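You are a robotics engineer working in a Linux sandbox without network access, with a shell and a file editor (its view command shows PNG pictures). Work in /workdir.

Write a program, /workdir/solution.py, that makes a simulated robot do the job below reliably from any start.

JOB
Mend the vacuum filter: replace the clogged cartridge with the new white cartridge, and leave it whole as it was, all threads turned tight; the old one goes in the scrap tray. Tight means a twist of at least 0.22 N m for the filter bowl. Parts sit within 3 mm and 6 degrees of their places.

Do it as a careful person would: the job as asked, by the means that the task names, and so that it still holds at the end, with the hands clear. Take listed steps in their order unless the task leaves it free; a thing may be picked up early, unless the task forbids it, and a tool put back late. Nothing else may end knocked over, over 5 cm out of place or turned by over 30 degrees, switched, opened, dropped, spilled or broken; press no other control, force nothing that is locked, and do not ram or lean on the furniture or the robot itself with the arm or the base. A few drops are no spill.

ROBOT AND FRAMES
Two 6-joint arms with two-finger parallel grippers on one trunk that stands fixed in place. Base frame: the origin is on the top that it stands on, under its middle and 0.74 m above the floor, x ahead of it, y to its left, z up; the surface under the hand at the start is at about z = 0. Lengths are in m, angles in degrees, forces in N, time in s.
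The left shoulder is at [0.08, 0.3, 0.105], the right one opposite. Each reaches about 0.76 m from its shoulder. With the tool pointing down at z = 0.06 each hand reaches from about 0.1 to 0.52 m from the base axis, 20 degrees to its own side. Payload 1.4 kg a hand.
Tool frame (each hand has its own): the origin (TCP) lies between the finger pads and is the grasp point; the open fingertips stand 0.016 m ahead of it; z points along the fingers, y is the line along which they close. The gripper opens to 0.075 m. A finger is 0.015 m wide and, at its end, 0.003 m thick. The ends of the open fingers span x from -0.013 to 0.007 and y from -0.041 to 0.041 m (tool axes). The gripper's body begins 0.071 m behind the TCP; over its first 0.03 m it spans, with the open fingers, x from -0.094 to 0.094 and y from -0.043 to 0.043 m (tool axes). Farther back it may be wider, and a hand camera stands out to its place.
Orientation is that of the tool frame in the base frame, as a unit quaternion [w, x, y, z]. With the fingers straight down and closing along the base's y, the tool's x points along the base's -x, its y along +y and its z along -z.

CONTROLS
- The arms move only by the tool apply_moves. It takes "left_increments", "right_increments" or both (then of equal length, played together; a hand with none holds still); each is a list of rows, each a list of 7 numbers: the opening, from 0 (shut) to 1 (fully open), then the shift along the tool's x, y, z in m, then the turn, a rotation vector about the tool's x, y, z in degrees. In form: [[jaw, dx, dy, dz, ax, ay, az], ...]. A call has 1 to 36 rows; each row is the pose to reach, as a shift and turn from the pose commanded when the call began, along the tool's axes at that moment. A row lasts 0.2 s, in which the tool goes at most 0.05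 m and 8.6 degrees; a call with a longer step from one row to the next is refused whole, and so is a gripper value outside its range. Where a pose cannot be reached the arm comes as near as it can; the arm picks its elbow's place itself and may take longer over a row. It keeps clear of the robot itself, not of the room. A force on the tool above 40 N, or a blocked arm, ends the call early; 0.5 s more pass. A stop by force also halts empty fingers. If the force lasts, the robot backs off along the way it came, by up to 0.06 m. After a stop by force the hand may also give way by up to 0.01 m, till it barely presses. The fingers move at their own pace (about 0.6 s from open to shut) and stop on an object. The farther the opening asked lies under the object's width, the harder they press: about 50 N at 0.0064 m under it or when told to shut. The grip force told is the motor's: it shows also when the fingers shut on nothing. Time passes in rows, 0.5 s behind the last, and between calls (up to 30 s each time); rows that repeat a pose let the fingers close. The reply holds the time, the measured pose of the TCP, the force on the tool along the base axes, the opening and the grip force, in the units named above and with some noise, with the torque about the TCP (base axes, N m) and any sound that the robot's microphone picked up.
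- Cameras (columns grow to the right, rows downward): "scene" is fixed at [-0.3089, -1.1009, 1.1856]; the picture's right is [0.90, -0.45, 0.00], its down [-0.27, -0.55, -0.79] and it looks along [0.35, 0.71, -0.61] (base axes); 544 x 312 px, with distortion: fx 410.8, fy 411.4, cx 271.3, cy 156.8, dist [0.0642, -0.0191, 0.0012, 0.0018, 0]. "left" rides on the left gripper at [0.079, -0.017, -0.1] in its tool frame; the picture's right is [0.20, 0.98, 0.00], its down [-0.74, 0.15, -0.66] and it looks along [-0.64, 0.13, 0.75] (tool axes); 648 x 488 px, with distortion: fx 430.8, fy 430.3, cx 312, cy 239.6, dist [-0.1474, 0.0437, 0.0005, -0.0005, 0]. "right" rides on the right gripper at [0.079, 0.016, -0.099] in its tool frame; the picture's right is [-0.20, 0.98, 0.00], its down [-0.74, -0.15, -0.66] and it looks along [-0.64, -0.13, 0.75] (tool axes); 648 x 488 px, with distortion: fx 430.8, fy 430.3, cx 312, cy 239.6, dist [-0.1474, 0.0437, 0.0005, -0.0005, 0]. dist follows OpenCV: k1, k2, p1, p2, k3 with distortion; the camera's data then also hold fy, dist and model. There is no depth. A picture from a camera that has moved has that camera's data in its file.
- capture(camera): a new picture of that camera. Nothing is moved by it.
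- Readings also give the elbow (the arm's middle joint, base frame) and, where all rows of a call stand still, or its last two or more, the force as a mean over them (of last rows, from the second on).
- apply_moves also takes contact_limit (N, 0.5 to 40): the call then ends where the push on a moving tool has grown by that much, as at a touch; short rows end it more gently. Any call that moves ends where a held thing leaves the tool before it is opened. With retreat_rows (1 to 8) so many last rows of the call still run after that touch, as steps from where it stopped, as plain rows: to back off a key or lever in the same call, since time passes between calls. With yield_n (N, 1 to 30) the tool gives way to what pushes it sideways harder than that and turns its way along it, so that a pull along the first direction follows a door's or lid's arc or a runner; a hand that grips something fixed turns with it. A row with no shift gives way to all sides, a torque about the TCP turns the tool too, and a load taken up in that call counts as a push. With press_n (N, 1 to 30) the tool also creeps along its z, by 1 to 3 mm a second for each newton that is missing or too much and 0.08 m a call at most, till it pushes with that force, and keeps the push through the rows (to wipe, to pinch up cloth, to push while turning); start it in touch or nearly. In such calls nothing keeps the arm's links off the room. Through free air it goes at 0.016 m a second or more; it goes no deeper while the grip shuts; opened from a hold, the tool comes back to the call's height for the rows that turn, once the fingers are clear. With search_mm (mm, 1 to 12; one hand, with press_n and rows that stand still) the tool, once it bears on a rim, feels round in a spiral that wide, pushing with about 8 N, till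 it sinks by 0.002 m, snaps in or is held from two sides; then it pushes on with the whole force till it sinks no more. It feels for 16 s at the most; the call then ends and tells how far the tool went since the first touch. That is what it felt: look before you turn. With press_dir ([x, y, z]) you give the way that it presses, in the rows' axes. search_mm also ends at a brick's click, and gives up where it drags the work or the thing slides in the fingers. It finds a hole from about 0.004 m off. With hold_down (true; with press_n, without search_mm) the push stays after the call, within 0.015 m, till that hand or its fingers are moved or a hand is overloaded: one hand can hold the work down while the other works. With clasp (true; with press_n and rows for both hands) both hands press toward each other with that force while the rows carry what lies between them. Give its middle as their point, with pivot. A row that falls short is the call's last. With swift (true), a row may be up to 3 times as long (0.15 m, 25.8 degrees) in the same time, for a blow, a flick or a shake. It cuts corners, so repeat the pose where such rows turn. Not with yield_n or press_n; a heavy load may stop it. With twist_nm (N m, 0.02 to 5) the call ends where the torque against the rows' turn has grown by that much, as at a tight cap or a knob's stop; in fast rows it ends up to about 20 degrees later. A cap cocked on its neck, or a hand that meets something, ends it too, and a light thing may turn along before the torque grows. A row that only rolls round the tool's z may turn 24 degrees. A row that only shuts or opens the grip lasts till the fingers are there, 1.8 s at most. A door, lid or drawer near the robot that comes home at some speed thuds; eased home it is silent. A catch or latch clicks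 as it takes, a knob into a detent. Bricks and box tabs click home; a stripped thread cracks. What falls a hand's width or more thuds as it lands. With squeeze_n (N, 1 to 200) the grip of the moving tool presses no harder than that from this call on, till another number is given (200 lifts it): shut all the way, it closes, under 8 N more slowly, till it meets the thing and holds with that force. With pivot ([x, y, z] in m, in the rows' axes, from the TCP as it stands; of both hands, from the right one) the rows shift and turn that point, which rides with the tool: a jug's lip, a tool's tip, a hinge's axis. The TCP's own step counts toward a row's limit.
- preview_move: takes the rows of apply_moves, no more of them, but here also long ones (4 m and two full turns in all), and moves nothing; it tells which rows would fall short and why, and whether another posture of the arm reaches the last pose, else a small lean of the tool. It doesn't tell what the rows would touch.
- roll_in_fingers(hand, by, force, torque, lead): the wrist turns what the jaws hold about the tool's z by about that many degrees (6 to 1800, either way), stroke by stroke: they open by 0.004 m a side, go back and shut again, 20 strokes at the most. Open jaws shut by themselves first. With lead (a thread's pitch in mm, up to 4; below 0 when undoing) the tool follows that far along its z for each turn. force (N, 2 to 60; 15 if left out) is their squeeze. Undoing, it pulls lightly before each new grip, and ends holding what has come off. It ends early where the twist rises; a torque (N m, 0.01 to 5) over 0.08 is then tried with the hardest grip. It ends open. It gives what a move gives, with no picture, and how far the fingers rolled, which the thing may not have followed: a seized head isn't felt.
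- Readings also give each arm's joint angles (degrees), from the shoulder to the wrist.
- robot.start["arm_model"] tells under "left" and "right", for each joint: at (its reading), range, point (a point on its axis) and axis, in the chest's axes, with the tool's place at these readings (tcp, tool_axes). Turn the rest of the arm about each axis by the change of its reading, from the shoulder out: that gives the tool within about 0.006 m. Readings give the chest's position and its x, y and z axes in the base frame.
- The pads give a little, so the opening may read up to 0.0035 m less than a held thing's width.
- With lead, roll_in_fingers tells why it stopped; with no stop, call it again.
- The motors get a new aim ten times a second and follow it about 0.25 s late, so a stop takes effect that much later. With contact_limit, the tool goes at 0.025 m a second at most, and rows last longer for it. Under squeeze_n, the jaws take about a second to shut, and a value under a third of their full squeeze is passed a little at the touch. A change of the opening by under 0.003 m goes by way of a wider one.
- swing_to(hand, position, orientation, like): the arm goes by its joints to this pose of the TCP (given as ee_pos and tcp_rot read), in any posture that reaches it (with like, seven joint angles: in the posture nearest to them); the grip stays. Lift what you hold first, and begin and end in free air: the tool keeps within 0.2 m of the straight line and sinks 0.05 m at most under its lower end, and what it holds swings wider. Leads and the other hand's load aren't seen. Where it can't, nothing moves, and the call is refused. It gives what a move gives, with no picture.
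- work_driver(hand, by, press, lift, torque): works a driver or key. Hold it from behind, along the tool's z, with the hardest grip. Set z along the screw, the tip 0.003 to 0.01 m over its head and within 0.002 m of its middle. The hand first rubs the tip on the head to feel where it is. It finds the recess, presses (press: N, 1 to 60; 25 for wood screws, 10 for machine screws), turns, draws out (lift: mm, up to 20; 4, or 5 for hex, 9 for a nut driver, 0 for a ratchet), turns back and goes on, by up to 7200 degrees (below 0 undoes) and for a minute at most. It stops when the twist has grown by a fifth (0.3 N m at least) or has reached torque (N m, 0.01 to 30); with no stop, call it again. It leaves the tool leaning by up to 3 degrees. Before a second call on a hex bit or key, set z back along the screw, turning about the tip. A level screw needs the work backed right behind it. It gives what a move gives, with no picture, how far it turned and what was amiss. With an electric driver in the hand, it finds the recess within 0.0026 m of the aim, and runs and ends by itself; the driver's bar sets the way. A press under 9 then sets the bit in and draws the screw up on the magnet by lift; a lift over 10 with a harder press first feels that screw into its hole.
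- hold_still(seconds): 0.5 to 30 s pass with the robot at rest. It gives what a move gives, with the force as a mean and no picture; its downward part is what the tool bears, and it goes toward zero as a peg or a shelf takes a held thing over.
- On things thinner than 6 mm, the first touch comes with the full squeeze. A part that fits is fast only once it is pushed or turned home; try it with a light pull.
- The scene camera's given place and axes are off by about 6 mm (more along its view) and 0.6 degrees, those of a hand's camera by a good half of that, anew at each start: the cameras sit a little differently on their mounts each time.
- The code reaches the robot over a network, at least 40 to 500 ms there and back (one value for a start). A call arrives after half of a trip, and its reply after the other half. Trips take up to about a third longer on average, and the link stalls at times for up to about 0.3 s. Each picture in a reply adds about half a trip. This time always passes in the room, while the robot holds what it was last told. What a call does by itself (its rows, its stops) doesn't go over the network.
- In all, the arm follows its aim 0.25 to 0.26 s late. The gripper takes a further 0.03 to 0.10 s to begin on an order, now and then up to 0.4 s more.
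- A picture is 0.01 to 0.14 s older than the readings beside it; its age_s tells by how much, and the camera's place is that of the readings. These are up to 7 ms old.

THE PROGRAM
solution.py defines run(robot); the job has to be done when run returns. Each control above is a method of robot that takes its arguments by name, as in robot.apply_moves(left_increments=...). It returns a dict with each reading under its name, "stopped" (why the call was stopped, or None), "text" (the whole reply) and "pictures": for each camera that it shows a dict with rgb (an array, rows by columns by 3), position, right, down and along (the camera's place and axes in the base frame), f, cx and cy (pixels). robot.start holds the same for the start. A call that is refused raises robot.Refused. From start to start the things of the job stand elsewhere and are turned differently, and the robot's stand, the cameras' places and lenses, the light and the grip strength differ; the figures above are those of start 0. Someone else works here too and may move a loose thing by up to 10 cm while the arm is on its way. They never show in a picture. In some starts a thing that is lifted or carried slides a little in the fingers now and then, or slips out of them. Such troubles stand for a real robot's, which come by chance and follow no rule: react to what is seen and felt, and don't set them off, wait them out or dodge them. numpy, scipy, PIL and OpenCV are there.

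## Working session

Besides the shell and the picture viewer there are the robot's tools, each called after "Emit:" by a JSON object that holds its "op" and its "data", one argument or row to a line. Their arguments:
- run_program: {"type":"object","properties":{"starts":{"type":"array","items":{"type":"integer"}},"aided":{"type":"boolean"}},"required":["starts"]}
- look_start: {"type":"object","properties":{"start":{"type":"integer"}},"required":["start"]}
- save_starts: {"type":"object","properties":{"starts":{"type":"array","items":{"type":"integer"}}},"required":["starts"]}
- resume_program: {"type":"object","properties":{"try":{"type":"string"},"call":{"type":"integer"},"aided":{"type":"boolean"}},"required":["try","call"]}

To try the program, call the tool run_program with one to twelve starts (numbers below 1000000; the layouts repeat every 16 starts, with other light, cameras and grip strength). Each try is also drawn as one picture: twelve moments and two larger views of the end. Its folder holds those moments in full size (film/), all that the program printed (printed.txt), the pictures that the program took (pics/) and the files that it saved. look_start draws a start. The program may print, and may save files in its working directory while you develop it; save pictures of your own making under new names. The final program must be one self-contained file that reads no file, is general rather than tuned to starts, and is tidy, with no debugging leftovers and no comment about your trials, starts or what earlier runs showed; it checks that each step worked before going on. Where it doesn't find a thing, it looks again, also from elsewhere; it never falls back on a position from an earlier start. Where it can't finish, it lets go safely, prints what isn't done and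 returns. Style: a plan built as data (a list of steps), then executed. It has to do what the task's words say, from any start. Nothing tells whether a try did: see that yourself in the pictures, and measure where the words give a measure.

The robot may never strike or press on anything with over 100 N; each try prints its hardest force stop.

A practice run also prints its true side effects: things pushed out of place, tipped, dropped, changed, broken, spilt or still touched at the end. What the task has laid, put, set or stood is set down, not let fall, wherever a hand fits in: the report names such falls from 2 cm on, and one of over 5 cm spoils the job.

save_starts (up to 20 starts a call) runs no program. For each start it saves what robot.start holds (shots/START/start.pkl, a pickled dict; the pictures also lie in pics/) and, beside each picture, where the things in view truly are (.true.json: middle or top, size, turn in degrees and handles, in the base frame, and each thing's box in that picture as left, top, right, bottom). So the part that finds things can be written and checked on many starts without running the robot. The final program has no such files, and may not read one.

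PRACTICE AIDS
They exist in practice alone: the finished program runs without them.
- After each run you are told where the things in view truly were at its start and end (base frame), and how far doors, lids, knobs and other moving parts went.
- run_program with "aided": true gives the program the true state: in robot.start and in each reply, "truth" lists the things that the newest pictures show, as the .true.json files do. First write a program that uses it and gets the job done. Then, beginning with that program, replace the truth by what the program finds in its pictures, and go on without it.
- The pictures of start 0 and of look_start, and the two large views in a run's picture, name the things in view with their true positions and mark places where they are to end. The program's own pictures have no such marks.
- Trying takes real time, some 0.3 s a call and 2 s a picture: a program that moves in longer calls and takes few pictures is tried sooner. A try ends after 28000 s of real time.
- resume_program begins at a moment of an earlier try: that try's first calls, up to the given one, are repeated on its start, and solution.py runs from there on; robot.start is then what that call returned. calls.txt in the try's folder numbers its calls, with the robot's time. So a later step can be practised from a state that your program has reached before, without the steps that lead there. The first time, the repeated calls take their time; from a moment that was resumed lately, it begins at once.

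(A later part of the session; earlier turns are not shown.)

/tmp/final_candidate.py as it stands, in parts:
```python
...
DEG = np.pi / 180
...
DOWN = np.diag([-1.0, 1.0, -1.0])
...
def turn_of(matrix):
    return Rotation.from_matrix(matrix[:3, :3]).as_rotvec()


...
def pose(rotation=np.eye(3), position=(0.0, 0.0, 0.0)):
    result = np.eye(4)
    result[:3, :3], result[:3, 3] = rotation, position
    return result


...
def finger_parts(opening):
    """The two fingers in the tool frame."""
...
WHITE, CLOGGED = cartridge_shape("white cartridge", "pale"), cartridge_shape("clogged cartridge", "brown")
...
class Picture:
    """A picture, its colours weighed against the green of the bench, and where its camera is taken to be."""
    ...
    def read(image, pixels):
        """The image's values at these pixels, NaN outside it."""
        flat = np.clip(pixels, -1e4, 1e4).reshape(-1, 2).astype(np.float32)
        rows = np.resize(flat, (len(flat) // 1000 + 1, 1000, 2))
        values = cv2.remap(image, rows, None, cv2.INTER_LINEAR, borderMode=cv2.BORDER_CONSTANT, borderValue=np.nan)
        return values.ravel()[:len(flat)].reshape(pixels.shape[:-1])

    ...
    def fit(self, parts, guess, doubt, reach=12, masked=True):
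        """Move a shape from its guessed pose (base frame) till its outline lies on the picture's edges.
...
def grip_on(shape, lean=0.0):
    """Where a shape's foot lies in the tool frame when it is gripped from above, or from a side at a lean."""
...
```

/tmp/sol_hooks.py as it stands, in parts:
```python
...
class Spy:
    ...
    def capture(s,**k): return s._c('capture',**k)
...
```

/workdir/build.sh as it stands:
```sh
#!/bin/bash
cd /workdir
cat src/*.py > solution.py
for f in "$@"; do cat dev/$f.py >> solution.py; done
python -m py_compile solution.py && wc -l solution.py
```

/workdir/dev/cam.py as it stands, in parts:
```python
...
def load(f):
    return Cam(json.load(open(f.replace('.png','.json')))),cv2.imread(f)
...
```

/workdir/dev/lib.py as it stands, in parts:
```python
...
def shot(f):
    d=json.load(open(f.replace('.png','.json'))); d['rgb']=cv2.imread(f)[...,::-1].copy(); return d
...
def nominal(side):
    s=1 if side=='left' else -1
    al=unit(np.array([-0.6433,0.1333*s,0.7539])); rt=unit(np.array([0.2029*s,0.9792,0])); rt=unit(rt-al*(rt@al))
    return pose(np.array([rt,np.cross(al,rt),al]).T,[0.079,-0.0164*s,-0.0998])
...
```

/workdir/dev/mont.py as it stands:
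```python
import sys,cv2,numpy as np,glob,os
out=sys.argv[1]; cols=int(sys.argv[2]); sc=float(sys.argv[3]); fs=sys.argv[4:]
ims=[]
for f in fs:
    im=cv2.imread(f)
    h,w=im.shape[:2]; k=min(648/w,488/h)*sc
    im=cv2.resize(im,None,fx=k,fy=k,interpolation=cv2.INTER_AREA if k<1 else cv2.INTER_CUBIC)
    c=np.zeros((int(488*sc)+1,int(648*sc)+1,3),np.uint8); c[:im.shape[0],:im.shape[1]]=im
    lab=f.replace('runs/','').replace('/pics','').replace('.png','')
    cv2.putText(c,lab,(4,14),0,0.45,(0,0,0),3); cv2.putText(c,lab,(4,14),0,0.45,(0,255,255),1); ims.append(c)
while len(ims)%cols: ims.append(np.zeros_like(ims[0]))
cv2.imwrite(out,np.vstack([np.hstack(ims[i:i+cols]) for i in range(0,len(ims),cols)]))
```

Emit:
{"op": "run_program", "data": {
  "starts": [4096,7713,15234,28931,40212,51237,66310,73127,81448,90217,123450,654331]
}}

```text
start 4096: the program ran to its end; ended at 375 s after 202 calls; force stops 0; side effects: none; picture: runs/033_start4096/film.png
truly, at the start (base frame, m): white cartridge middle [0.2, 0.012, 0.024], turned -123.0 degrees; filter bowl middle [0.32, 0.1, 0.074], turned -90.0 degrees; clogged cartridge middle [0.32, 0.1, 0.076], turned -90.0 degrees; scrap tray top [0.263, 0.241, 0.004], turned -85.0 degrees; red cap middle [0.31, 0.395, 0.008], turned -180.0 degrees; scrap tray middle [0.263, 0.241, 0.018], turned -85.0 degrees; blue plug middle [0.37, 0.454, 0.008], turned -90.0 degrees; suction cup pack middle [0.18, -0.26, 0.018], turned -80.0 degrees; leaflet middle [0.58, 0.092, 0.133], turned -86.0 degrees; blue plug middle [0.37, 0.542, 0.008], turned -90.0 degrees; blue lead middle [0.254, 0.498, 0.003]; black plug middle [0.37, 0.59, 0.008], turned -90.0 degrees; black lead middle [0.254, 0.634, 0.003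]
truly, at the end (base frame, m): white cartridge middle [0.32, 0.1, 0.076], turned -78.0 degrees; filter bowl middle [0.32, 0.1, 0.074], turned -55.0 degrees; clogged cartridge middle [0.262, 0.241, 0.028], turned -69.0 degrees; scrap tray top [0.263, 0.241, 0.004], turned -85.0 degrees; scrap tray middle [0.263, 0.241, 0.018], turned -85.0 degrees; suction cup pack middle [0.18, -0.26, 0.018], turned -80.0 degrees; leaflet middle [0.58, 0.092, 0.133], turned -86.0 degrees; blue plug middle [0.37, 0.454, 0.008], turned -90.0 degrees; blue lead middle [0.254, 0.498, 0.003]; blue plug middle [0.37, 0.542, 0.008], turned -90.0 degrees
The filter is mended.

start 7713: the program ran to its end; ended at 503 s after 261 calls; force stops 0; side effects: none; picture: runs/033_start7713/film.png
truly, at the start (base frame, m): white cartridge middle [0.28, 0.079, 0.024], turned 154.0 degrees; filter bowl middle [0.32, 0.2, 0.074], turned -90.0 degrees; clogged cartridge middle [0.32, 0.2, 0.076], turned -90.0 degrees; scrap tray middle [0.311, 0.401, 0.018], turned -74.0 degrees; leaflet middle [0.567, 0.195, 0.133], turned -95.0 degrees; suction cup pack middle [0.18, -0.16, 0.018], turned -80.0 degrees; blue lead middle [0.254, 0.598, 0.003]; blue plug middle [0.37, 0.642, 0.008], turned -90.0 degrees; black plug middle [0.37, 0.69, 0.008], turned -90.0 degrees
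truly, at the end (base frame, m): white cartridge middle [0.32, 0.2, 0.076], turned -160.0 degrees; filter bowl middle [0.32, 0.2, 0.074], turned -109.0 degrees; clogged cartridge middle [0.309, 0.401, 0.028], turned -46.0 degrees; scrap tray top [0.311, 0.401, 0.004], turned -74.0 degrees; scrap tray middle [0.311, 0.401, 0.018], turned -74.0 degrees; suction cup pack middle [0.18, -0.16, 0.018], turned -80.0 degrees; leaflet middle [0.567, 0.195, 0.133], turned -95.0 degrees; blue plug middle [0.37, 0.554, 0.008], turned -90.0 degrees; blue lead middle [0.254, 0.598, 0.003]
The filter is mended.

start 15234: the program ran to its end; ended at 414 s after 216 calls; force stops 0; side effects: none; picture: runs/033_start15234/film.png
truly, at the start (base frame, m): white cartridge middle [0.269, 0.031, 0.024], turned -62.0 degrees; filter bowl middle [0.27, 0.2, 0.074], turned -90.0 degrees; clogged cartridge middle [0.27, 0.2, 0.076], turned -90.0 degrees; scrap tray top [0.258, 0.361, 0.004], turned -96.0 degrees; scrap tray middle [0.258, 0.361, 0.018], turned -96.0 degrees; leaflet middle [0.452, 0.208, 0.133], turned -94.0 degrees; red cap middle [0.26, 0.495, 0.008], turned -180.0 degrees; blue plug middle [0.32, 0.554, 0.008], turned -90.0 degrees; suction cup pack middle [0.13, -0.16, 0.018], turned -80.0 degrees; blue lead middle [0.204, 0.598, 0.003]
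truly, at the end (base frame, m): white cartridge middle [0.27, 0.2, 0.076], turned -13.0 degrees; filter bowl middle [0.27, 0.2, 0.074], turned -87.0 degrees; clogged cartridge middle [0.261, 0.36, 0.028], turned -48.0 degrees; scrap tray top [0.258, 0.361, 0.004], turned -96.0 degrees; scrap tray middle [0.258, 0.361, 0.018], turned -96.0 degrees; leaflet middle [0.452, 0.208, 0.133], turned -94.0 degrees; suction cup pack middle [0.13, -0.16, 0.018], turned -80.0 degrees; blue lead middle [0.204, 0.598, 0.003]
The filter is mended.

start 28931: the program ran to its end; ended at 387 s after 202 calls; force stops 0; side effects: none; picture: runs/033_start28931/film.png
truly, at the start (base frame, m): white cartridge middle [0.308, 0.053, 0.024], turned -168.0 degrees; filter bowl middle [0.32, 0.2, 0.074], turned -90.0 degrees; clogged cartridge middle [0.32, 0.2, 0.076], turned -90.0 degrees; leaflet middle [0.584, 0.296, 0.133], turned -94.0 degrees; scrap tray middle [0.26, 0.352, 0.018], turned -111.0 degrees; red cap middle [0.31, 0.495, 0.008], turned -180.0 degrees; suction cup pack middle [0.18, -0.16, 0.018], turned -80.0 degrees; blue plug middle [0.37, 0.554, 0.008], turned -90.0 degrees; blue lead middle [0.254, 0.598, 0.003]; blue plug middle [0.37, 0.642, 0.008], turned -90.0 degrees; black plug middle [0.37, 0.69, 0.008], turned -90.0 degrees; fitting pack middle [0.21, -0.675, 0.014], turned -95.0 degrees; label feeder middle [0.396, -0.735, 0.038], turned -90.0 degrees
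truly, at the end (base frame, m): white cartridge middle [0.32, 0.2, 0.076], turned -124.0 degrees; filter bowl middle [0.32, 0.2, 0.074], turned 168.0 degrees; clogged cartridge middle [0.26, 0.35, 0.028], turned -56.0 degrees; scrap tray top [0.26, 0.352, 0.004], turned -111.0 degrees; scrap tray middle [0.26, 0.352, 0.018], turned -111.0 degrees; suction cup pack middle [0.18, -0.16, 0.018], turned -80.0 degrees; leaflet middle [0.584, 0.296, 0.133], turned -94.0 degrees; red cap middle [0.31, 0.495, 0.008], turned -180.0 degrees; blue plug middle [0.37, 0.554, 0.008], turned -90.0 degrees; blue lead middle [0.254, 0.598, 0.003]; fitting pack middle [0.21, -0.675, 0.014], turned -95.0 degrees; label feeder middle [0.396, -0.735, 0.038], turned -90.0 degrees
The filter is mended.

start 40212: the program ran to its end; ended at 406 s after 226 calls; force stops 0; side effects: none; picture: runs/033_start40212/film.png
truly, at the start (base frame, m): white cartridge middle [0.393, 0.065, 0.024], turned -118.0 degrees; filter bowl middle [0.32, 0.1, 0.074], turned -90.0 degrees; clogged cartridge middle [0.32, 0.1, 0.076], turned -90.0 degrees; scrap tray top [0.321, 0.272, 0.004], turned -102.0 degrees; scrap tray middle [0.321, 0.272, 0.018], turned -102.0 degrees; red cap middle [0.31, 0.395, 0.008], turned -180.0 degrees; blue plug middle [0.37, 0.454, 0.008], turned -90.0 degrees; leaflet middle [0.561, 0.133, 0.133], turned -84.0 degrees; blue plug middle [0.37, 0.542, 0.008], turned -90.0 degrees; blue lead middle [0.254, 0.498, 0.003]; black plug middle [0.37, 0.59, 0.008], turned -90.0 degrees; black lead middle [0.254, 0.634, 0.003]; black plug middle [0.37, 0.678, 0.008], turned -90.0 degrees
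truly, at the end (base frame, m): white cartridge middle [0.32, 0.1, 0.076], turned -17.0 degrees; filter bowl middle [0.32, 0.1, 0.074], turned -76.0 degrees; clogged cartridge middle [0.321, 0.273, 0.028], turned -57.0 degrees; scrap tray top [0.321, 0.272, 0.004], turned -102.0 degrees; scrap tray middle [0.321, 0.272, 0.018], turned -102.0 degrees; leaflet middle [0.561, 0.133, 0.133], turned -84.0 degrees; red cap middle [0.31, 0.395, 0.008], turned -180.0 degrees; blue plug middle [0.37, 0.454, 0.008], turned -90.0 degrees; blue lead middle [0.254, 0.498, 0.003]
fit the white cartridge: the white cartridge is no longer where it was
The filter is mended.

start 51237: the program ran to its end; ended at 457 s after 236 calls; force stops 0; side effects: none; picture: runs/033_start51237/film.png
truly, at the start (base frame, m): white cartridge middle [0.219, 0.221, 0.024], turned 0.0 degrees; filter bowl middle [0.32, 0.15, 0.074], turned -90.0 degrees; clogged cartridge middle [0.32, 0.15, 0.076], turned -90.0 degrees; scrap tray top [0.309, 0.321, 0.004], turned -88.0 degrees; scrap tray middle [0.309, 0.321, 0.018], turned -88.0 degrees; red cap middle [0.31, 0.445, 0.008], turned -180.0 degrees; blue plug middle [0.37, 0.504, 0.008], turned -90.0 degrees; leaflet middle [0.581, 0.137, 0.133], turned -94.0 degrees; blue lead middle [0.254, 0.548, 0.003]; blue plug middle [0.37, 0.592, 0.008], turned -90.0 degrees; black lead middle [0.254, 0.684, 0.003]
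truly, at the end (base frame, m): white cartridge middle [0.32, 0.15, 0.076], turned 122.0 degrees; filter bowl middle [0.32, 0.15, 0.074], turned 69.0 degrees; clogged cartridge middle [0.308, 0.321, 0.028], turned -51.0 degrees; scrap tray top [0.309, 0.321, 0.004], turned -88.0 degrees; scrap tray middle [0.309, 0.321, 0.018], turned -88.0 degrees; leaflet middle [0.581, 0.137, 0.133], turned -94.0 degrees; red cap middle [0.31, 0.445, 0.008], turned -180.0 degrees; blue plug middle [0.37, 0.504, 0.008], turned -90.0 degrees; blue lead middle [0.254, 0.548, 0.003]
The filter is mended.

start 66310: the program ran to its end; ended at 748 s after 387 calls; force stops 0; side effects: none; picture: runs/033_start66310/film.png
truly, at the start (base frame, m): white cartridge middle [0.426, 0.01, 0.024], turned 121.0 degrees; filter bowl middle [0.32, 0.2, 0.074], turned -90.0 degrees; clogged cartridge middle [0.32, 0.2, 0.076], turned -90.0 degrees; scrap tray top [0.266, 0.339, 0.004], turned -100.0 degrees; scrap tray middle [0.266, 0.339, 0.018], turned -100.0 degrees; leaflet middle [0.593, 0.27, 0.133], turned -92.0 degrees; red cap middle [0.31, 0.495, 0.008], turned -180.0 degrees; blue plug middle [0.37, 0.554, 0.008], turned -90.0 degrees; blue lead middle [0.254, 0.598, 0.003]
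truly, at the end (base frame, m): white cartridge middle [0.725, 0.126, 0.017], turned 22.0 degrees; filter bowl middle [0.21, 0.09, 0.034], turned -167.0 degrees; clogged cartridge middle [0.265, 0.339, 0.028], turned -59.0 degrees; scrap tray top [0.266, 0.339, 0.004], turned -100.0 degrees; scrap tray middle [0.266, 0.339, 0.018], turned -100.0 degrees; red cap middle [0.31, 0.495, 0.008], turned -180.0 degrees; leaflet middle [0.593, 0.27, 0.133], turned -92.0 degrees; blue plug middle [0.37, 0.554, 0.008], turned -90.0 degrees; blue lead middle [0.254, 0.598, 0.003]; blue plug middle [0.37, 0.642, 0.008], turned -90.0 degrees; black plug middle [0.37, 0.69, 0.008], turned -90.0 degrees
fit the white cartridge: the white cartridge has slipped out of the fingers
fit the white cartridge: the white cartridge is nowhere to be seen
fit the white cartridge: the white cartridge is nowhere to be seen
fit the white cartridge: the white cartridge is nowhere to be seen
fit the white cartridge: the white cartridge is nowhere to be seen
fit the white cartridge: the white cartridge is nowhere to be seen
Not done: fit the white cartridge; set the bowl on its thread; screw the bowl tight

start 73127: the program ran to its end; ended at 424 s after 224 calls; force stops 0; side effects: none; picture: runs/033_start73127/film.png
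truly, at the start (base frame, m): white cartridge middle [0.131, -0.069, 0.024], turned 1.0 degrees; filter bowl middle [0.32, 0.1, 0.074], turned -90.0 degrees; clogged cartridge middle [0.32, 0.1, 0.076], turned -90.0 degrees; scrap tray top [0.258, 0.231, 0.004], turned -116.0 degrees; red cap middle [0.31, 0.395, 0.008], turned -180.0 degrees; scrap tray middle [0.258, 0.231, 0.018], turned -116.0 degrees; blue plug middle [0.37, 0.454, 0.008], turned -90.0 degrees; suction cup pack middle [0.18, -0.26, 0.018], turned -80.0 degrees; leaflet middle [0.601, 0.132, 0.133], turned -93.0 degrees; blue plug middle [0.37, 0.542, 0.008], turned -90.0 degrees; blue lead middle [0.254, 0.498, 0.003]; black plug middle [0.37, 0.59, 0.008], turned -90.0 degrees; black lead middle [0.254, 0.634, 0.003]; black plug middle [0.37, 0.678, 0.008], turned -90.0 degrees
truly, at the end (base frame, m): white cartridge middle [0.32, 0.1, 0.076], turned 103.0 degrees; filter bowl middle [0.32, 0.1, 0.074], turned -29.0 degrees; clogged cartridge middle [0.258, 0.231, 0.028], turned -63.0 degrees; scrap tray top [0.258, 0.231, 0.004], turned -116.0 degrees; scrap tray middle [0.258, 0.231, 0.018], turned -116.0 degrees; suction cup pack middle [0.18, -0.26, 0.018], turned -80.0 degrees; red cap middle [0.31, 0.395, 0.008], turned -180.0 degrees; leaflet middle [0.601, 0.132, 0.133], turned -93.0 degrees; blue plug middle [0.37, 0.454, 0.008], turned -90.0 degrees; blue lead middle [0.254, 0.498, 0.003]
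The filter is mended.

start 81448: the program ran to its end; ended at 414 s after 218 calls; force stops 0; side effects: none; picture: runs/033_start81448/film.png
truly, at the start (base frame, m): white cartridge middle [0.327, 0.093, 0.024], turned 43.0 degrees; filter bowl middle [0.32, 0.2, 0.074], turned -90.0 degrees; clogged cartridge middle [0.32, 0.2, 0.076], turned -90.0 degrees; scrap tray top [0.252, 0.375, 0.004], turned -115.0 degrees; leaflet middle [0.536, 0.225, 0.133], turned -89.0 degrees; scrap tray middle [0.252, 0.375, 0.018], turned -115.0 degrees; red cap middle [0.31, 0.495, 0.008], turned -180.0 degrees; suction cup pack middle [0.18, -0.16, 0.018], turned -80.0 degrees; blue plug middle [0.37, 0.554, 0.008], turned -90.0 degrees; blue lead middle [0.254, 0.598, 0.003]; blue plug middle [0.37, 0.642, 0.008], turned -90.0 degrees; black plug middle [0.37, 0.69, 0.008], turned -90.0 degrees
truly, at the end (base frame, m): white cartridge middle [0.32, 0.2, 0.076], turned 100.0 degrees; filter bowl middle [0.32, 0.2, 0.074], turned 159.0 degrees; clogged cartridge middle [0.253, 0.374, 0.028], turned -49.0 degrees; scrap tray top [0.252, 0.375, 0.004], turned -115.0 degrees; scrap tray middle [0.252, 0.375, 0.018], turned -115.0 degrees; leaflet middle [0.536, 0.225, 0.133], turned -89.0 degrees; suction cup pack middle [0.18, -0.16, 0.018], turned -80.0 degrees; red cap middle [0.31, 0.495, 0.008], turned -180.0 degrees; blue plug middle [0.37, 0.554, 0.008], turned -90.0 degrees; blue lead middle [0.254, 0.598, 0.003]
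The filter is mended.

start 90217: the program ran to its end; ended at 419 s after 216 calls; force stops 0; side effects: none; picture: runs/033_start90217/film.png
truly, at the start (base frame, m): white cartridge middle [0.374, 0.172, 0.024], turned 102.0 degrees; filter bowl middle [0.27, 0.15, 0.074], turned -90.0 degrees; clogged cartridge middle [0.27, 0.15, 0.076], turned -90.0 degrees; scrap tray top [0.235, 0.338, 0.004], turned -88.0 degrees; scrap tray middle [0.235, 0.338, 0.018], turned -88.0 degrees; leaflet middle [0.519, 0.118, 0.133], turned -92.0 degrees; blue plug middle [0.32, 0.504, 0.008], turned -90.0 degrees; suction cup pack middle [0.13, -0.21, 0.018], turned -80.0 degrees; blue lead middle [0.204, 0.548, 0.003]
truly, at the end (base frame, m): white cartridge middle [0.27, 0.15, 0.076], turned -167.0 degrees; filter bowl middle [0.27, 0.15, 0.074], turned -96.0 degrees; clogged cartridge middle [0.235, 0.338, 0.028], turned -43.0 degrees; scrap tray top [0.235, 0.338, 0.004], turned -88.0 degrees; scrap tray middle [0.235, 0.338, 0.018], turned -88.0 degrees; leaflet middle [0.519, 0.118, 0.133], turned -92.0 degrees; suction cup pack middle [0.13, -0.21, 0.018], turned -80.0 degrees; red cap middle [0.26, 0.445, 0.008], turned -180.0 degrees; blue plug middle [0.32, 0.504, 0.008], turned -90.0 degrees; blue lead middle [0.204, 0.548, 0.003]
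fit the white cartridge: the white cartridge is no longer where it was
The filter is mended.

start 123450: the program ran to its end; ended at 453 s after 251 calls; force stops 0; side effects: none; picture: runs/033_start123450/film.png
truly, at the start (base frame, m): white cartridge middle [0.344, -0.152, 0.024], turned -100.0 degrees; filter bowl middle [0.32, 0.1, 0.074], turned -90.0 degrees; clogged cartridge middle [0.32, 0.1, 0.076], turned -90.0 degrees; scrap tray top [0.289, 0.266, 0.004], turned -77.0 degrees; scrap tray middle [0.289, 0.266, 0.018], turned -77.0 degrees; red cap middle [0.31, 0.395, 0.008], turned -180.0 degrees; blue plug middle [0.37, 0.454, 0.008], turned -90.0 degrees; leaflet middle [0.522, 0.066, 0.133], turned -96.0 degrees; blue plug middle [0.37, 0.542, 0.008], turned -90.0 degrees; blue lead middle [0.254, 0.498, 0.003]; black plug middle [0.37, 0.59, 0.008], turned -90.0 degrees; black lead middle [0.254, 0.634, 0.003]
truly, at the end (base frame, m): white cartridge middle [0.32, 0.1, 0.076], turned 37.0 degrees; filter bowl middle [0.32, 0.1, 0.074], turned -34.0 degrees; clogged cartridge middle [0.289, 0.265, 0.028], turned -61.0 degrees; scrap tray top [0.289, 0.266, 0.004], turned -77.0 degrees; scrap tray middle [0.289, 0.266, 0.018], turned -77.0 degrees; leaflet middle [0.522, 0.066, 0.133], turned -96.0 degrees; red cap middle [0.31, 0.395, 0.008], turned -180.0 degrees; blue plug middle [0.37, 0.454, 0.008], turned -90.0 degrees; blue lead middle [0.254, 0.498, 0.003]
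The filter is mended.

start 654331: the program ran to its end; ended at 544 s after 269 calls; force stops 0; side effects: none; picture: runs/033_start654331/film.png
truly, at the start (base frame, m): white cartridge middle [0.303, -0.183, 0.024], turned -167.0 degrees; filter bowl middle [0.32, 0.1, 0.074], turned -90.0 degrees; clogged cartridge middle [0.32, 0.1, 0.076], turned -90.0 degrees; scrap tray top [0.374, 0.28, 0.004], turned -108.0 degrees; scrap tray middle [0.374, 0.28, 0.018], turned -108.0 degrees; red cap middle [0.31, 0.395, 0.008], turned -180.0 degrees; blue plug middle [0.37, 0.454, 0.008], turned -90.0 degrees; leaflet middle [0.599, 0.168, 0.133], turned -94.0 degrees; suction cup pack middle [0.18, -0.26, 0.018], turned -80.0 degrees; blue plug middle [0.37, 0.542, 0.008], turned -90.0 degrees; blue lead middle [0.254, 0.498, 0.003]; black plug middle [0.37, 0.59, 0.008], turned -90.0 degrees; black lead middle [0.254, 0.634, 0.003]; black plug middle [0.37, 0.678, 0.008], turned -90.0 degrees
truly, at the end (base frame, m): white cartridge middle [0.32, 0.1, 0.076], turned -166.0 degrees; filter bowl middle [0.32, 0.1, 0.074], turned -92.0 degrees; clogged cartridge middle [0.375, 0.28, 0.028], turned -56.0 degrees; scrap tray top [0.374, 0.28, 0.004], turned -108.0 degrees; suction cup pack middle [0.18, -0.26, 0.018], turned -80.0 degrees; scrap tray middle [0.374, 0.28, 0.018], turned -108.0 degrees; red cap middle [0.31, 0.395, 0.008], turned -180.0 degrees; leaflet middle [0.599, 0.168, 0.133], turned -94.0 degrees; blue lead middle [0.254, 0.498, 0.003]; blue plug middle [0.37, 0.542, 0.008], turned -90.0 degrees
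fit the white cartridge: the white cartridge is no longer where it was
The filter is mended.
```

```bash
cd /workdir; md5sum solution.py; ls runs/033_start66310/pics/*.png | sed 's/.*\///' | tr '\n' ' '; echo; sed -n 112,150p runs/033_start66310/calls.txt | tr '\n' ';'
```

```text
76cd10b4029419b34ebc82d35e243b36  solution.py
000_left.png 000_right.png 000_scene.png 003_left.png 006_left.png 008_left.png 013_left.png 015_left.png 018_left.png 020_left.png 080_left.png 084_left.png 092_left.png 097_left.png 099_left.png 106_left.png 110_left.png 118_left.png 120_left.png 126_left.png 130_left.png 132_left.png 134_left.png 138_left.png 145_left.png 147_left.png 149_left.png 151_left.png 154_left.png 156_left.png 158_left.png 160_left.png 163_left.png 165_left.png 167_left.png 171_left.png 173_left.png 177_right.png 180_right.png 182_right.png 184_right.png 186_right.png 189_right.png 191_right.png 193_right.png 195_right.png 197_right.png 200_right.png 202_right.png 206_left.png 208_left.png 211_left.png 213_left.png 215_left.png 217_left.png 219_left.png 221_left.png 224_left.png 226_left.png 228_left.png 231_left.png 234_left.png 237_right.png 239_right.png 241_right.png 243_right.png 245_right.png 248_right.png 250_right.png 252_right.png 254_right.png 256_right.png 258_right.png 261_right.png 265_left.png 267_left.png 269_left.png 271_left.png 273_left.png 276_left.png 278_left.png 280_left.png 282_left.png 284_left.png 286_left.png 290_left.png 292_left.png 295_right.png 297_right.png 299_right.png 301_right.png 303_right.png 306_right.png 308_right.png 310_right.png 312_right.png 314_right.png 316_right.png 318_right.png 323_left.png 325_left.png 327_left.png 329_left.png 331_left.png 333_left.png 335_left.png 337_left.png 340_left.png 342_left.png 344_left.png 347_left.png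 349_left.png 352_right.png 354_right.png 357_right.png 359_right.png 361_right.png 363_right.png 365_right.png 367_right.png 369_right.png 371_right.png 374_right.png 376_right.png 380_left.png 382_left.png 384_left.png 386_left.png 388_left.png 390_left.png 392_left.png 395_left.png 397_left.png 399_left.png 401_left.png 404_left.png 406_left.png 409_right.png 412_right.png 414_right.png 416_right.png 418_right.png 420_right.png 422_right.png 424_right.png 426_right.png 428_right.png 430_right.png 433_right.png 
112 214.8 s apply_moves;113 215.0 s capture;114 217.2 s apply_moves;115 218.4 s apply_moves;116 219.7 s apply_moves;117 221.0 s apply_moves;118 225.9 s apply_moves;119 226.1 s capture;120 229.4 s apply_moves;121 229.6 s capture;122 231.7 s apply_moves;123 231.9 s capture;124 235.0 s apply_moves;125 235.2 s capture;126 238.4 s apply_moves;127 238.6 s capture;128 241.5 s apply_moves;129 241.7 s capture;130 246.1 s apply_moves;131 246.3 s capture;132 249.4 s apply_moves;133 249.6 s capture;134 253.9 s apply_moves;135 254.1 s capture;136 257.4 s apply_moves;137 257.6 s capture;138 260.5 s apply_moves;139 260.7 s capture;140 269.3 s apply_moves;141 270.6 s apply_moves;142 270.9 s capture;143 273.3 s apply_moves;144 273.5 s capture;145 276.2 s apply_moves;146 277.4 s apply_moves;147 281.4 s apply_moves;148 281.5 s capture;149 283.6 s apply_moves;150 283.9 s capture;
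```

View /workdir/runs/033_start66310/film.png

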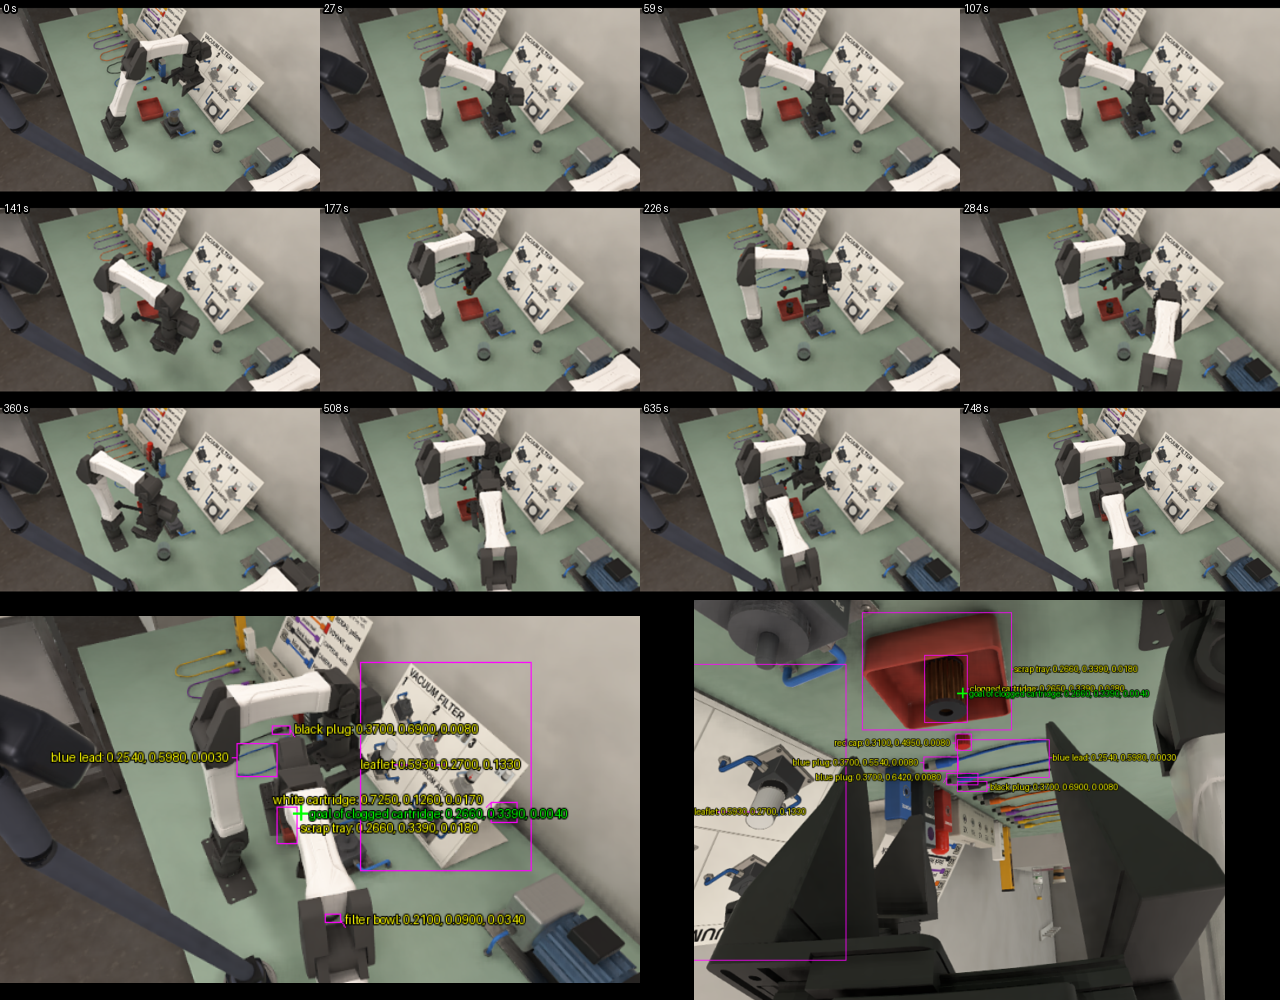

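```bash
cd /workdir; d=runs/033_start66310/pics; python dev/mont.py dev/o.png 3 0.66 $d/120_left.png $d/126_left.png $d/130_left.png $d/132_left.png $d/134_left.png $d/138_left.png; sed -n 98,119p runs/033_start66310/calls.txt | tr '\n' ';'; python - <<'E'
import json,numpy as np
for n in (120,126,130,132,134,138):
    d=json.load(open(f'/workdir/runs/033_start66310/pics/{n}_left.json')); print(n,np.round(d['position'],3),np.round(d['along'],2))
E
```

```text
98 196.3 s preview_move;99 197.2 s apply_moves;100 201.5 s apply_moves;101 203.2 s apply_moves;102 203.4 s capture;103 204.5 s apply_moves;104 205.4 s apply_moves;105 208.3 s apply_moves;106 208.5 s capture;107 209.6 s apply_moves;108 209.8 s capture;109 211.0 s apply_moves;110 211.2 s capture;111 213.1 s apply_moves;112 214.8 s apply_moves;113 215.0 s capture;114 217.2 s apply_moves;115 218.4 s apply_moves;116 219.7 s apply_moves;117 221.0 s apply_moves;118 225.9 s apply_moves;119 226.1 s capture;120 [0.272 0.105 0.239] [ 0.67 -0.4  -0.62]
126 [0.498 0.055 0.179] [-0.57 -0.37 -0.74]
130 [0.5   0.059 0.128] [-0.56 -0.38 -0.73]
132 [0.498 0.057 0.125] [-0.57 -0.38 -0.73]
134 [0.496 0.055 0.126] [-0.56 -0.38 -0.73]
138 [0.496 0.055 0.164] [-0.57 -0.38 -0.73]
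```

View /workdir/dev/o.png

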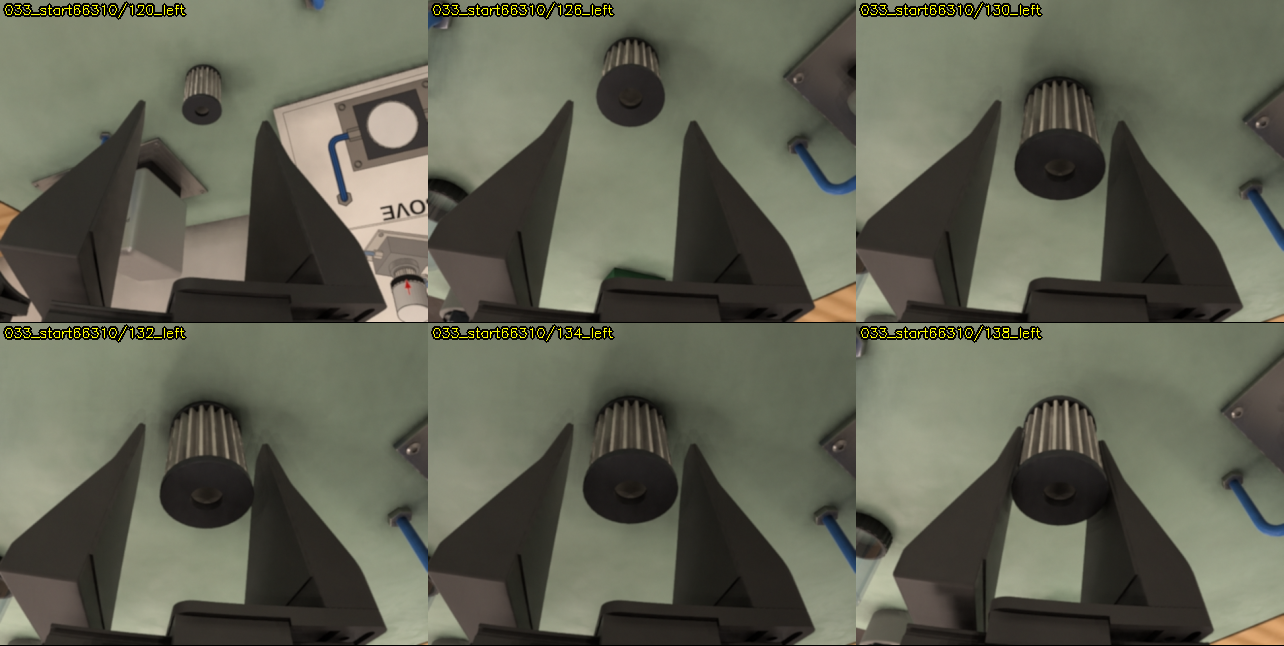

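```bash
cd /workdir; cat > solution.py <<'E'
def white(reply):
    return [(x["centre"], x["tilt"]) for x in reply.get("truth") or [] if "white" in x["name"] and "centre" in x]
def run(robot):
    print("stopped:", robot.start["stopped"])
    print("\n".join(l for l in robot.start["text"].split("\n") if not l.startswith(("right", "chest"))))
    for _ in range(8):
        reply = robot.capture(camera="scene")
        print(reply.get("time"), white(reply))
        robot.hold_still(seconds=0.5)
E
```

```text
(no output)
```

Emit:
{"op": "resume_program", "data": {
  "try": "033_start66310",
  "call": 115,
  "aided": true
}}

```text
start 66310: the program ran to its end; ended at 231 s after 16 calls; force stops 0; side effects: none; picture: runs/034_start66310/film.png
truly, at the start (base frame, m): white cartridge middle [0.426, 0.01, 0.024], turned 121.0 degrees; filter bowl middle [0.32, 0.2, 0.074], turned -90.0 degrees; clogged cartridge middle [0.32, 0.2, 0.076], turned -90.0 degrees; scrap tray top [0.266, 0.339, 0.004], turned -100.0 degrees; scrap tray middle [0.266, 0.339, 0.018], turned -100.0 degrees; leaflet middle [0.593, 0.27, 0.133], turned -92.0 degrees; red cap middle [0.31, 0.495, 0.008], turned -180.0 degrees; blue plug middle [0.37, 0.554, 0.008], turned -90.0 degrees; blue lead middle [0.254, 0.598, 0.003]
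truly, at the end (base frame, m): white cartridge middle [0.725, 0.126, 0.017], turned 22.0 degrees; filter bowl middle [0.21, 0.09, 0.034], turned -167.0 degrees; clogged cartridge middle [0.265, 0.339, 0.028], turned -59.0 degrees; scrap tray top [0.266, 0.339, 0.004], turned -100.0 degrees; leaflet middle [0.593, 0.27, 0.133], turned -92.0 degrees; scrap tray middle [0.266, 0.339, 0.018], turned -100.0 degrees
stopped: stopped in row 3 (left hand): the held thing left the tool; the commanded pose is now the measured one
time: 218.4
left_ee_pos: [0.4245, 0.0126, 0.1555]
left_tcp_rot: [0.056, 0.975, 0.212, 0.022]
left_wrist_force: [0.5, -0.6, 0.3]
left_torque: [0.02, -0.01, 0.04]
left_grip_width: 0.0047
left_grasp_force: 0.0
left_joint angles: [42.7, 36.6, 0.0, 49.6, 87.1, 88.4, -112.7]
left_elbow: [0.1898, 0.1816, 0.3165]
left joints allow a turn about the tool's z of: [0.0, 0.0]
stopped in row 3 (left hand): the held thing left the tool; the commanded pose is now the measured one
None [([0.725, 0.126, 0.018], 90)]
None [([0.725, 0.126, 0.017], 90)]
None [([0.725, 0.126, 0.017], 90)]
None [([0.725, 0.126, 0.017], 90)]
None [([0.725, 0.126, 0.017], 90)]
None [([0.725, 0.126, 0.017], 90)]
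None [([0.725, 0.126, 0.017], 90)]
None [([0.725, 0.126, 0.017], 90)]
```

```bash
cd /workdir; ./build.sh; md5sum solution.py
```

```text
1248 solution.py
76cd10b4029419b34ebc82d35e243b36  solution.py
```

```bash
cd /workdir; cat > solution.py <<'E'
import numpy as np
from scipy.spatial.transform import Rotation
def white(reply):
    return [(x["centre"], x["tilt"]) for x in reply.get("truth") or [] if "white" in x["name"] and "centre" in x]
def run(robot):
    s = robot.start
    print(s["stopped"], s["time"], s["left_ee_pos"], s["left_tcp_rot"], s["left_grip_width"], s["left_grasp_force"], s["left_wrist_force"])
    print(white(robot.capture(camera="left")))
E
cat > dev/t19.py <<'E'
exec(open('dev/lib.py').read())
# where the cartridge sits in the fingers in the picture after the first lift, this try and others
for f in sys.argv[1:]:
    d=shot(f); given=nominal('left'); p=Picture(d,given); p.hidden[int(.84*488):]=1
    m=p.fit(finger_parts(0.035),np.eye(4),[0.004]*3+[0.6*DEG]*3,25); p.camera=inv(m.pose)@given
    g=grip_on(WHITE); b=max((p.fit(WHITE.held,pose(position=[0,0,s])@g,[0.004,0.0007,0.004,DEG,4*DEG,1e-4],12,masked=False) for s in (0,.005,.01)),key=merit_of)
    print(f[-28:],'foot in tool',b.pose[:3,3]*1000,'turn',turn_of(b.pose[:3,:3]@DOWN)/DEG,'%.2f'%b.share)
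E
python dev/t19.py runs/033_start66310/pics/138_left.png; grep -h -m1 "load white" runs/025_start*/log.txt
```

```text
start66310/pics/138_left.png foot in tool [ 0.7  0.4 28.7] turn [-0.4 -0.2  0. ] 0.63
     load white [ 0.9  0.  27.6] [-0.2 -0.3 -0. ] fit 0.69 135 foot [ 341.  -148.5   39.9]
     load white [ 0.8 -0.2 30.7] [ 0.2 -0.2 -0. ] fit 0.65 135 foot [ 304.1 -183.2   38.9]
     load white [ 0.5  0.1 30.6] [-0.1 -0.3 -0.1] fit 0.65 125 foot [391.6  58.3  38.7]
     load white [-0.2 -0.  28.6] [   0.2   -0.  -179.9] fit 0.68 137 foot [418.2  73.9  38.7]
     load white [ 1.   0.3 28.4] [-0.3 -0.2 -0.1] fit 0.64 124 foot [329.7  91.5  39.1]
     load white [ 1.8 -0.1 29.9] [  0.3  -0.1 179.9] fit 0.64 125 foot [374.3 176.3  39.1]
```

Emit:
{"op": "resume_program", "data": {
  "try": "033_start66310",
  "call": 114,
  "aided": true
}}

```text
start 66310: the program ran to its end; ended at 218 s after 1 calls; force stops 0; side effects: none; picture: runs/035_start66310/film.png
truly, at the start (base frame, m): white cartridge middle [0.426, 0.01, 0.024], turned 121.0 degrees; filter bowl middle [0.32, 0.2, 0.074], turned -90.0 degrees; clogged cartridge middle [0.32, 0.2, 0.076], turned -90.0 degrees; scrap tray top [0.266, 0.339, 0.004], turned -100.0 degrees; scrap tray middle [0.266, 0.339, 0.018], turned -100.0 degrees; leaflet middle [0.593, 0.27, 0.133], turned -92.0 degrees; red cap middle [0.31, 0.495, 0.008], turned -180.0 degrees; blue plug middle [0.37, 0.554, 0.008], turned -90.0 degrees; blue lead middle [0.254, 0.598, 0.003]
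truly, at the end (base frame, m): white cartridge middle [0.586, 0.006, 0.018], turned 41.0 degrees; filter bowl middle [0.21, 0.09, 0.034], turned -167.0 degrees; clogged cartridge middle [0.265, 0.339, 0.028], turned -59.0 degrees; scrap tray top [0.266, 0.339, 0.004], turned -100.0 degrees; suction cup pack middle [0.18, -0.16, 0.018], turned -80.0 degrees; leaflet middle [0.593, 0.27, 0.133], turned -92.0 degrees; scrap tray middle [0.266, 0.339, 0.018], turned -100.0 degrees; fitting pack middle [0.21, -0.675, 0.014], turned -95.0 degrees; label feeder middle [0.396, -0.735, 0.038], turned -90.0 degrees
None 217.2 [0.4256, 0.0078, 0.1552] [0.057, 0.98, 0.191, 0.023] 0.0347 0.0 [2.4, -2.3, 0.9]
[([0.533, -0.05, 0.024], 104)]
```

```bash
cd /workdir; ./build.sh; md5sum solution.py; ls runs/035_start66310/pics | tail -4; python dev/t19.py $(ls runs/035_start66310/pics/*left.png | tail -1)
```

```text
1248 solution.py
76cd10b4029419b34ebc82d35e243b36  solution.py
141_left.json
141_left.png
start66310/pics/141_left.png foot in tool [ 0.  0. 30.] turn [0. 0. 0.] 0.00
```

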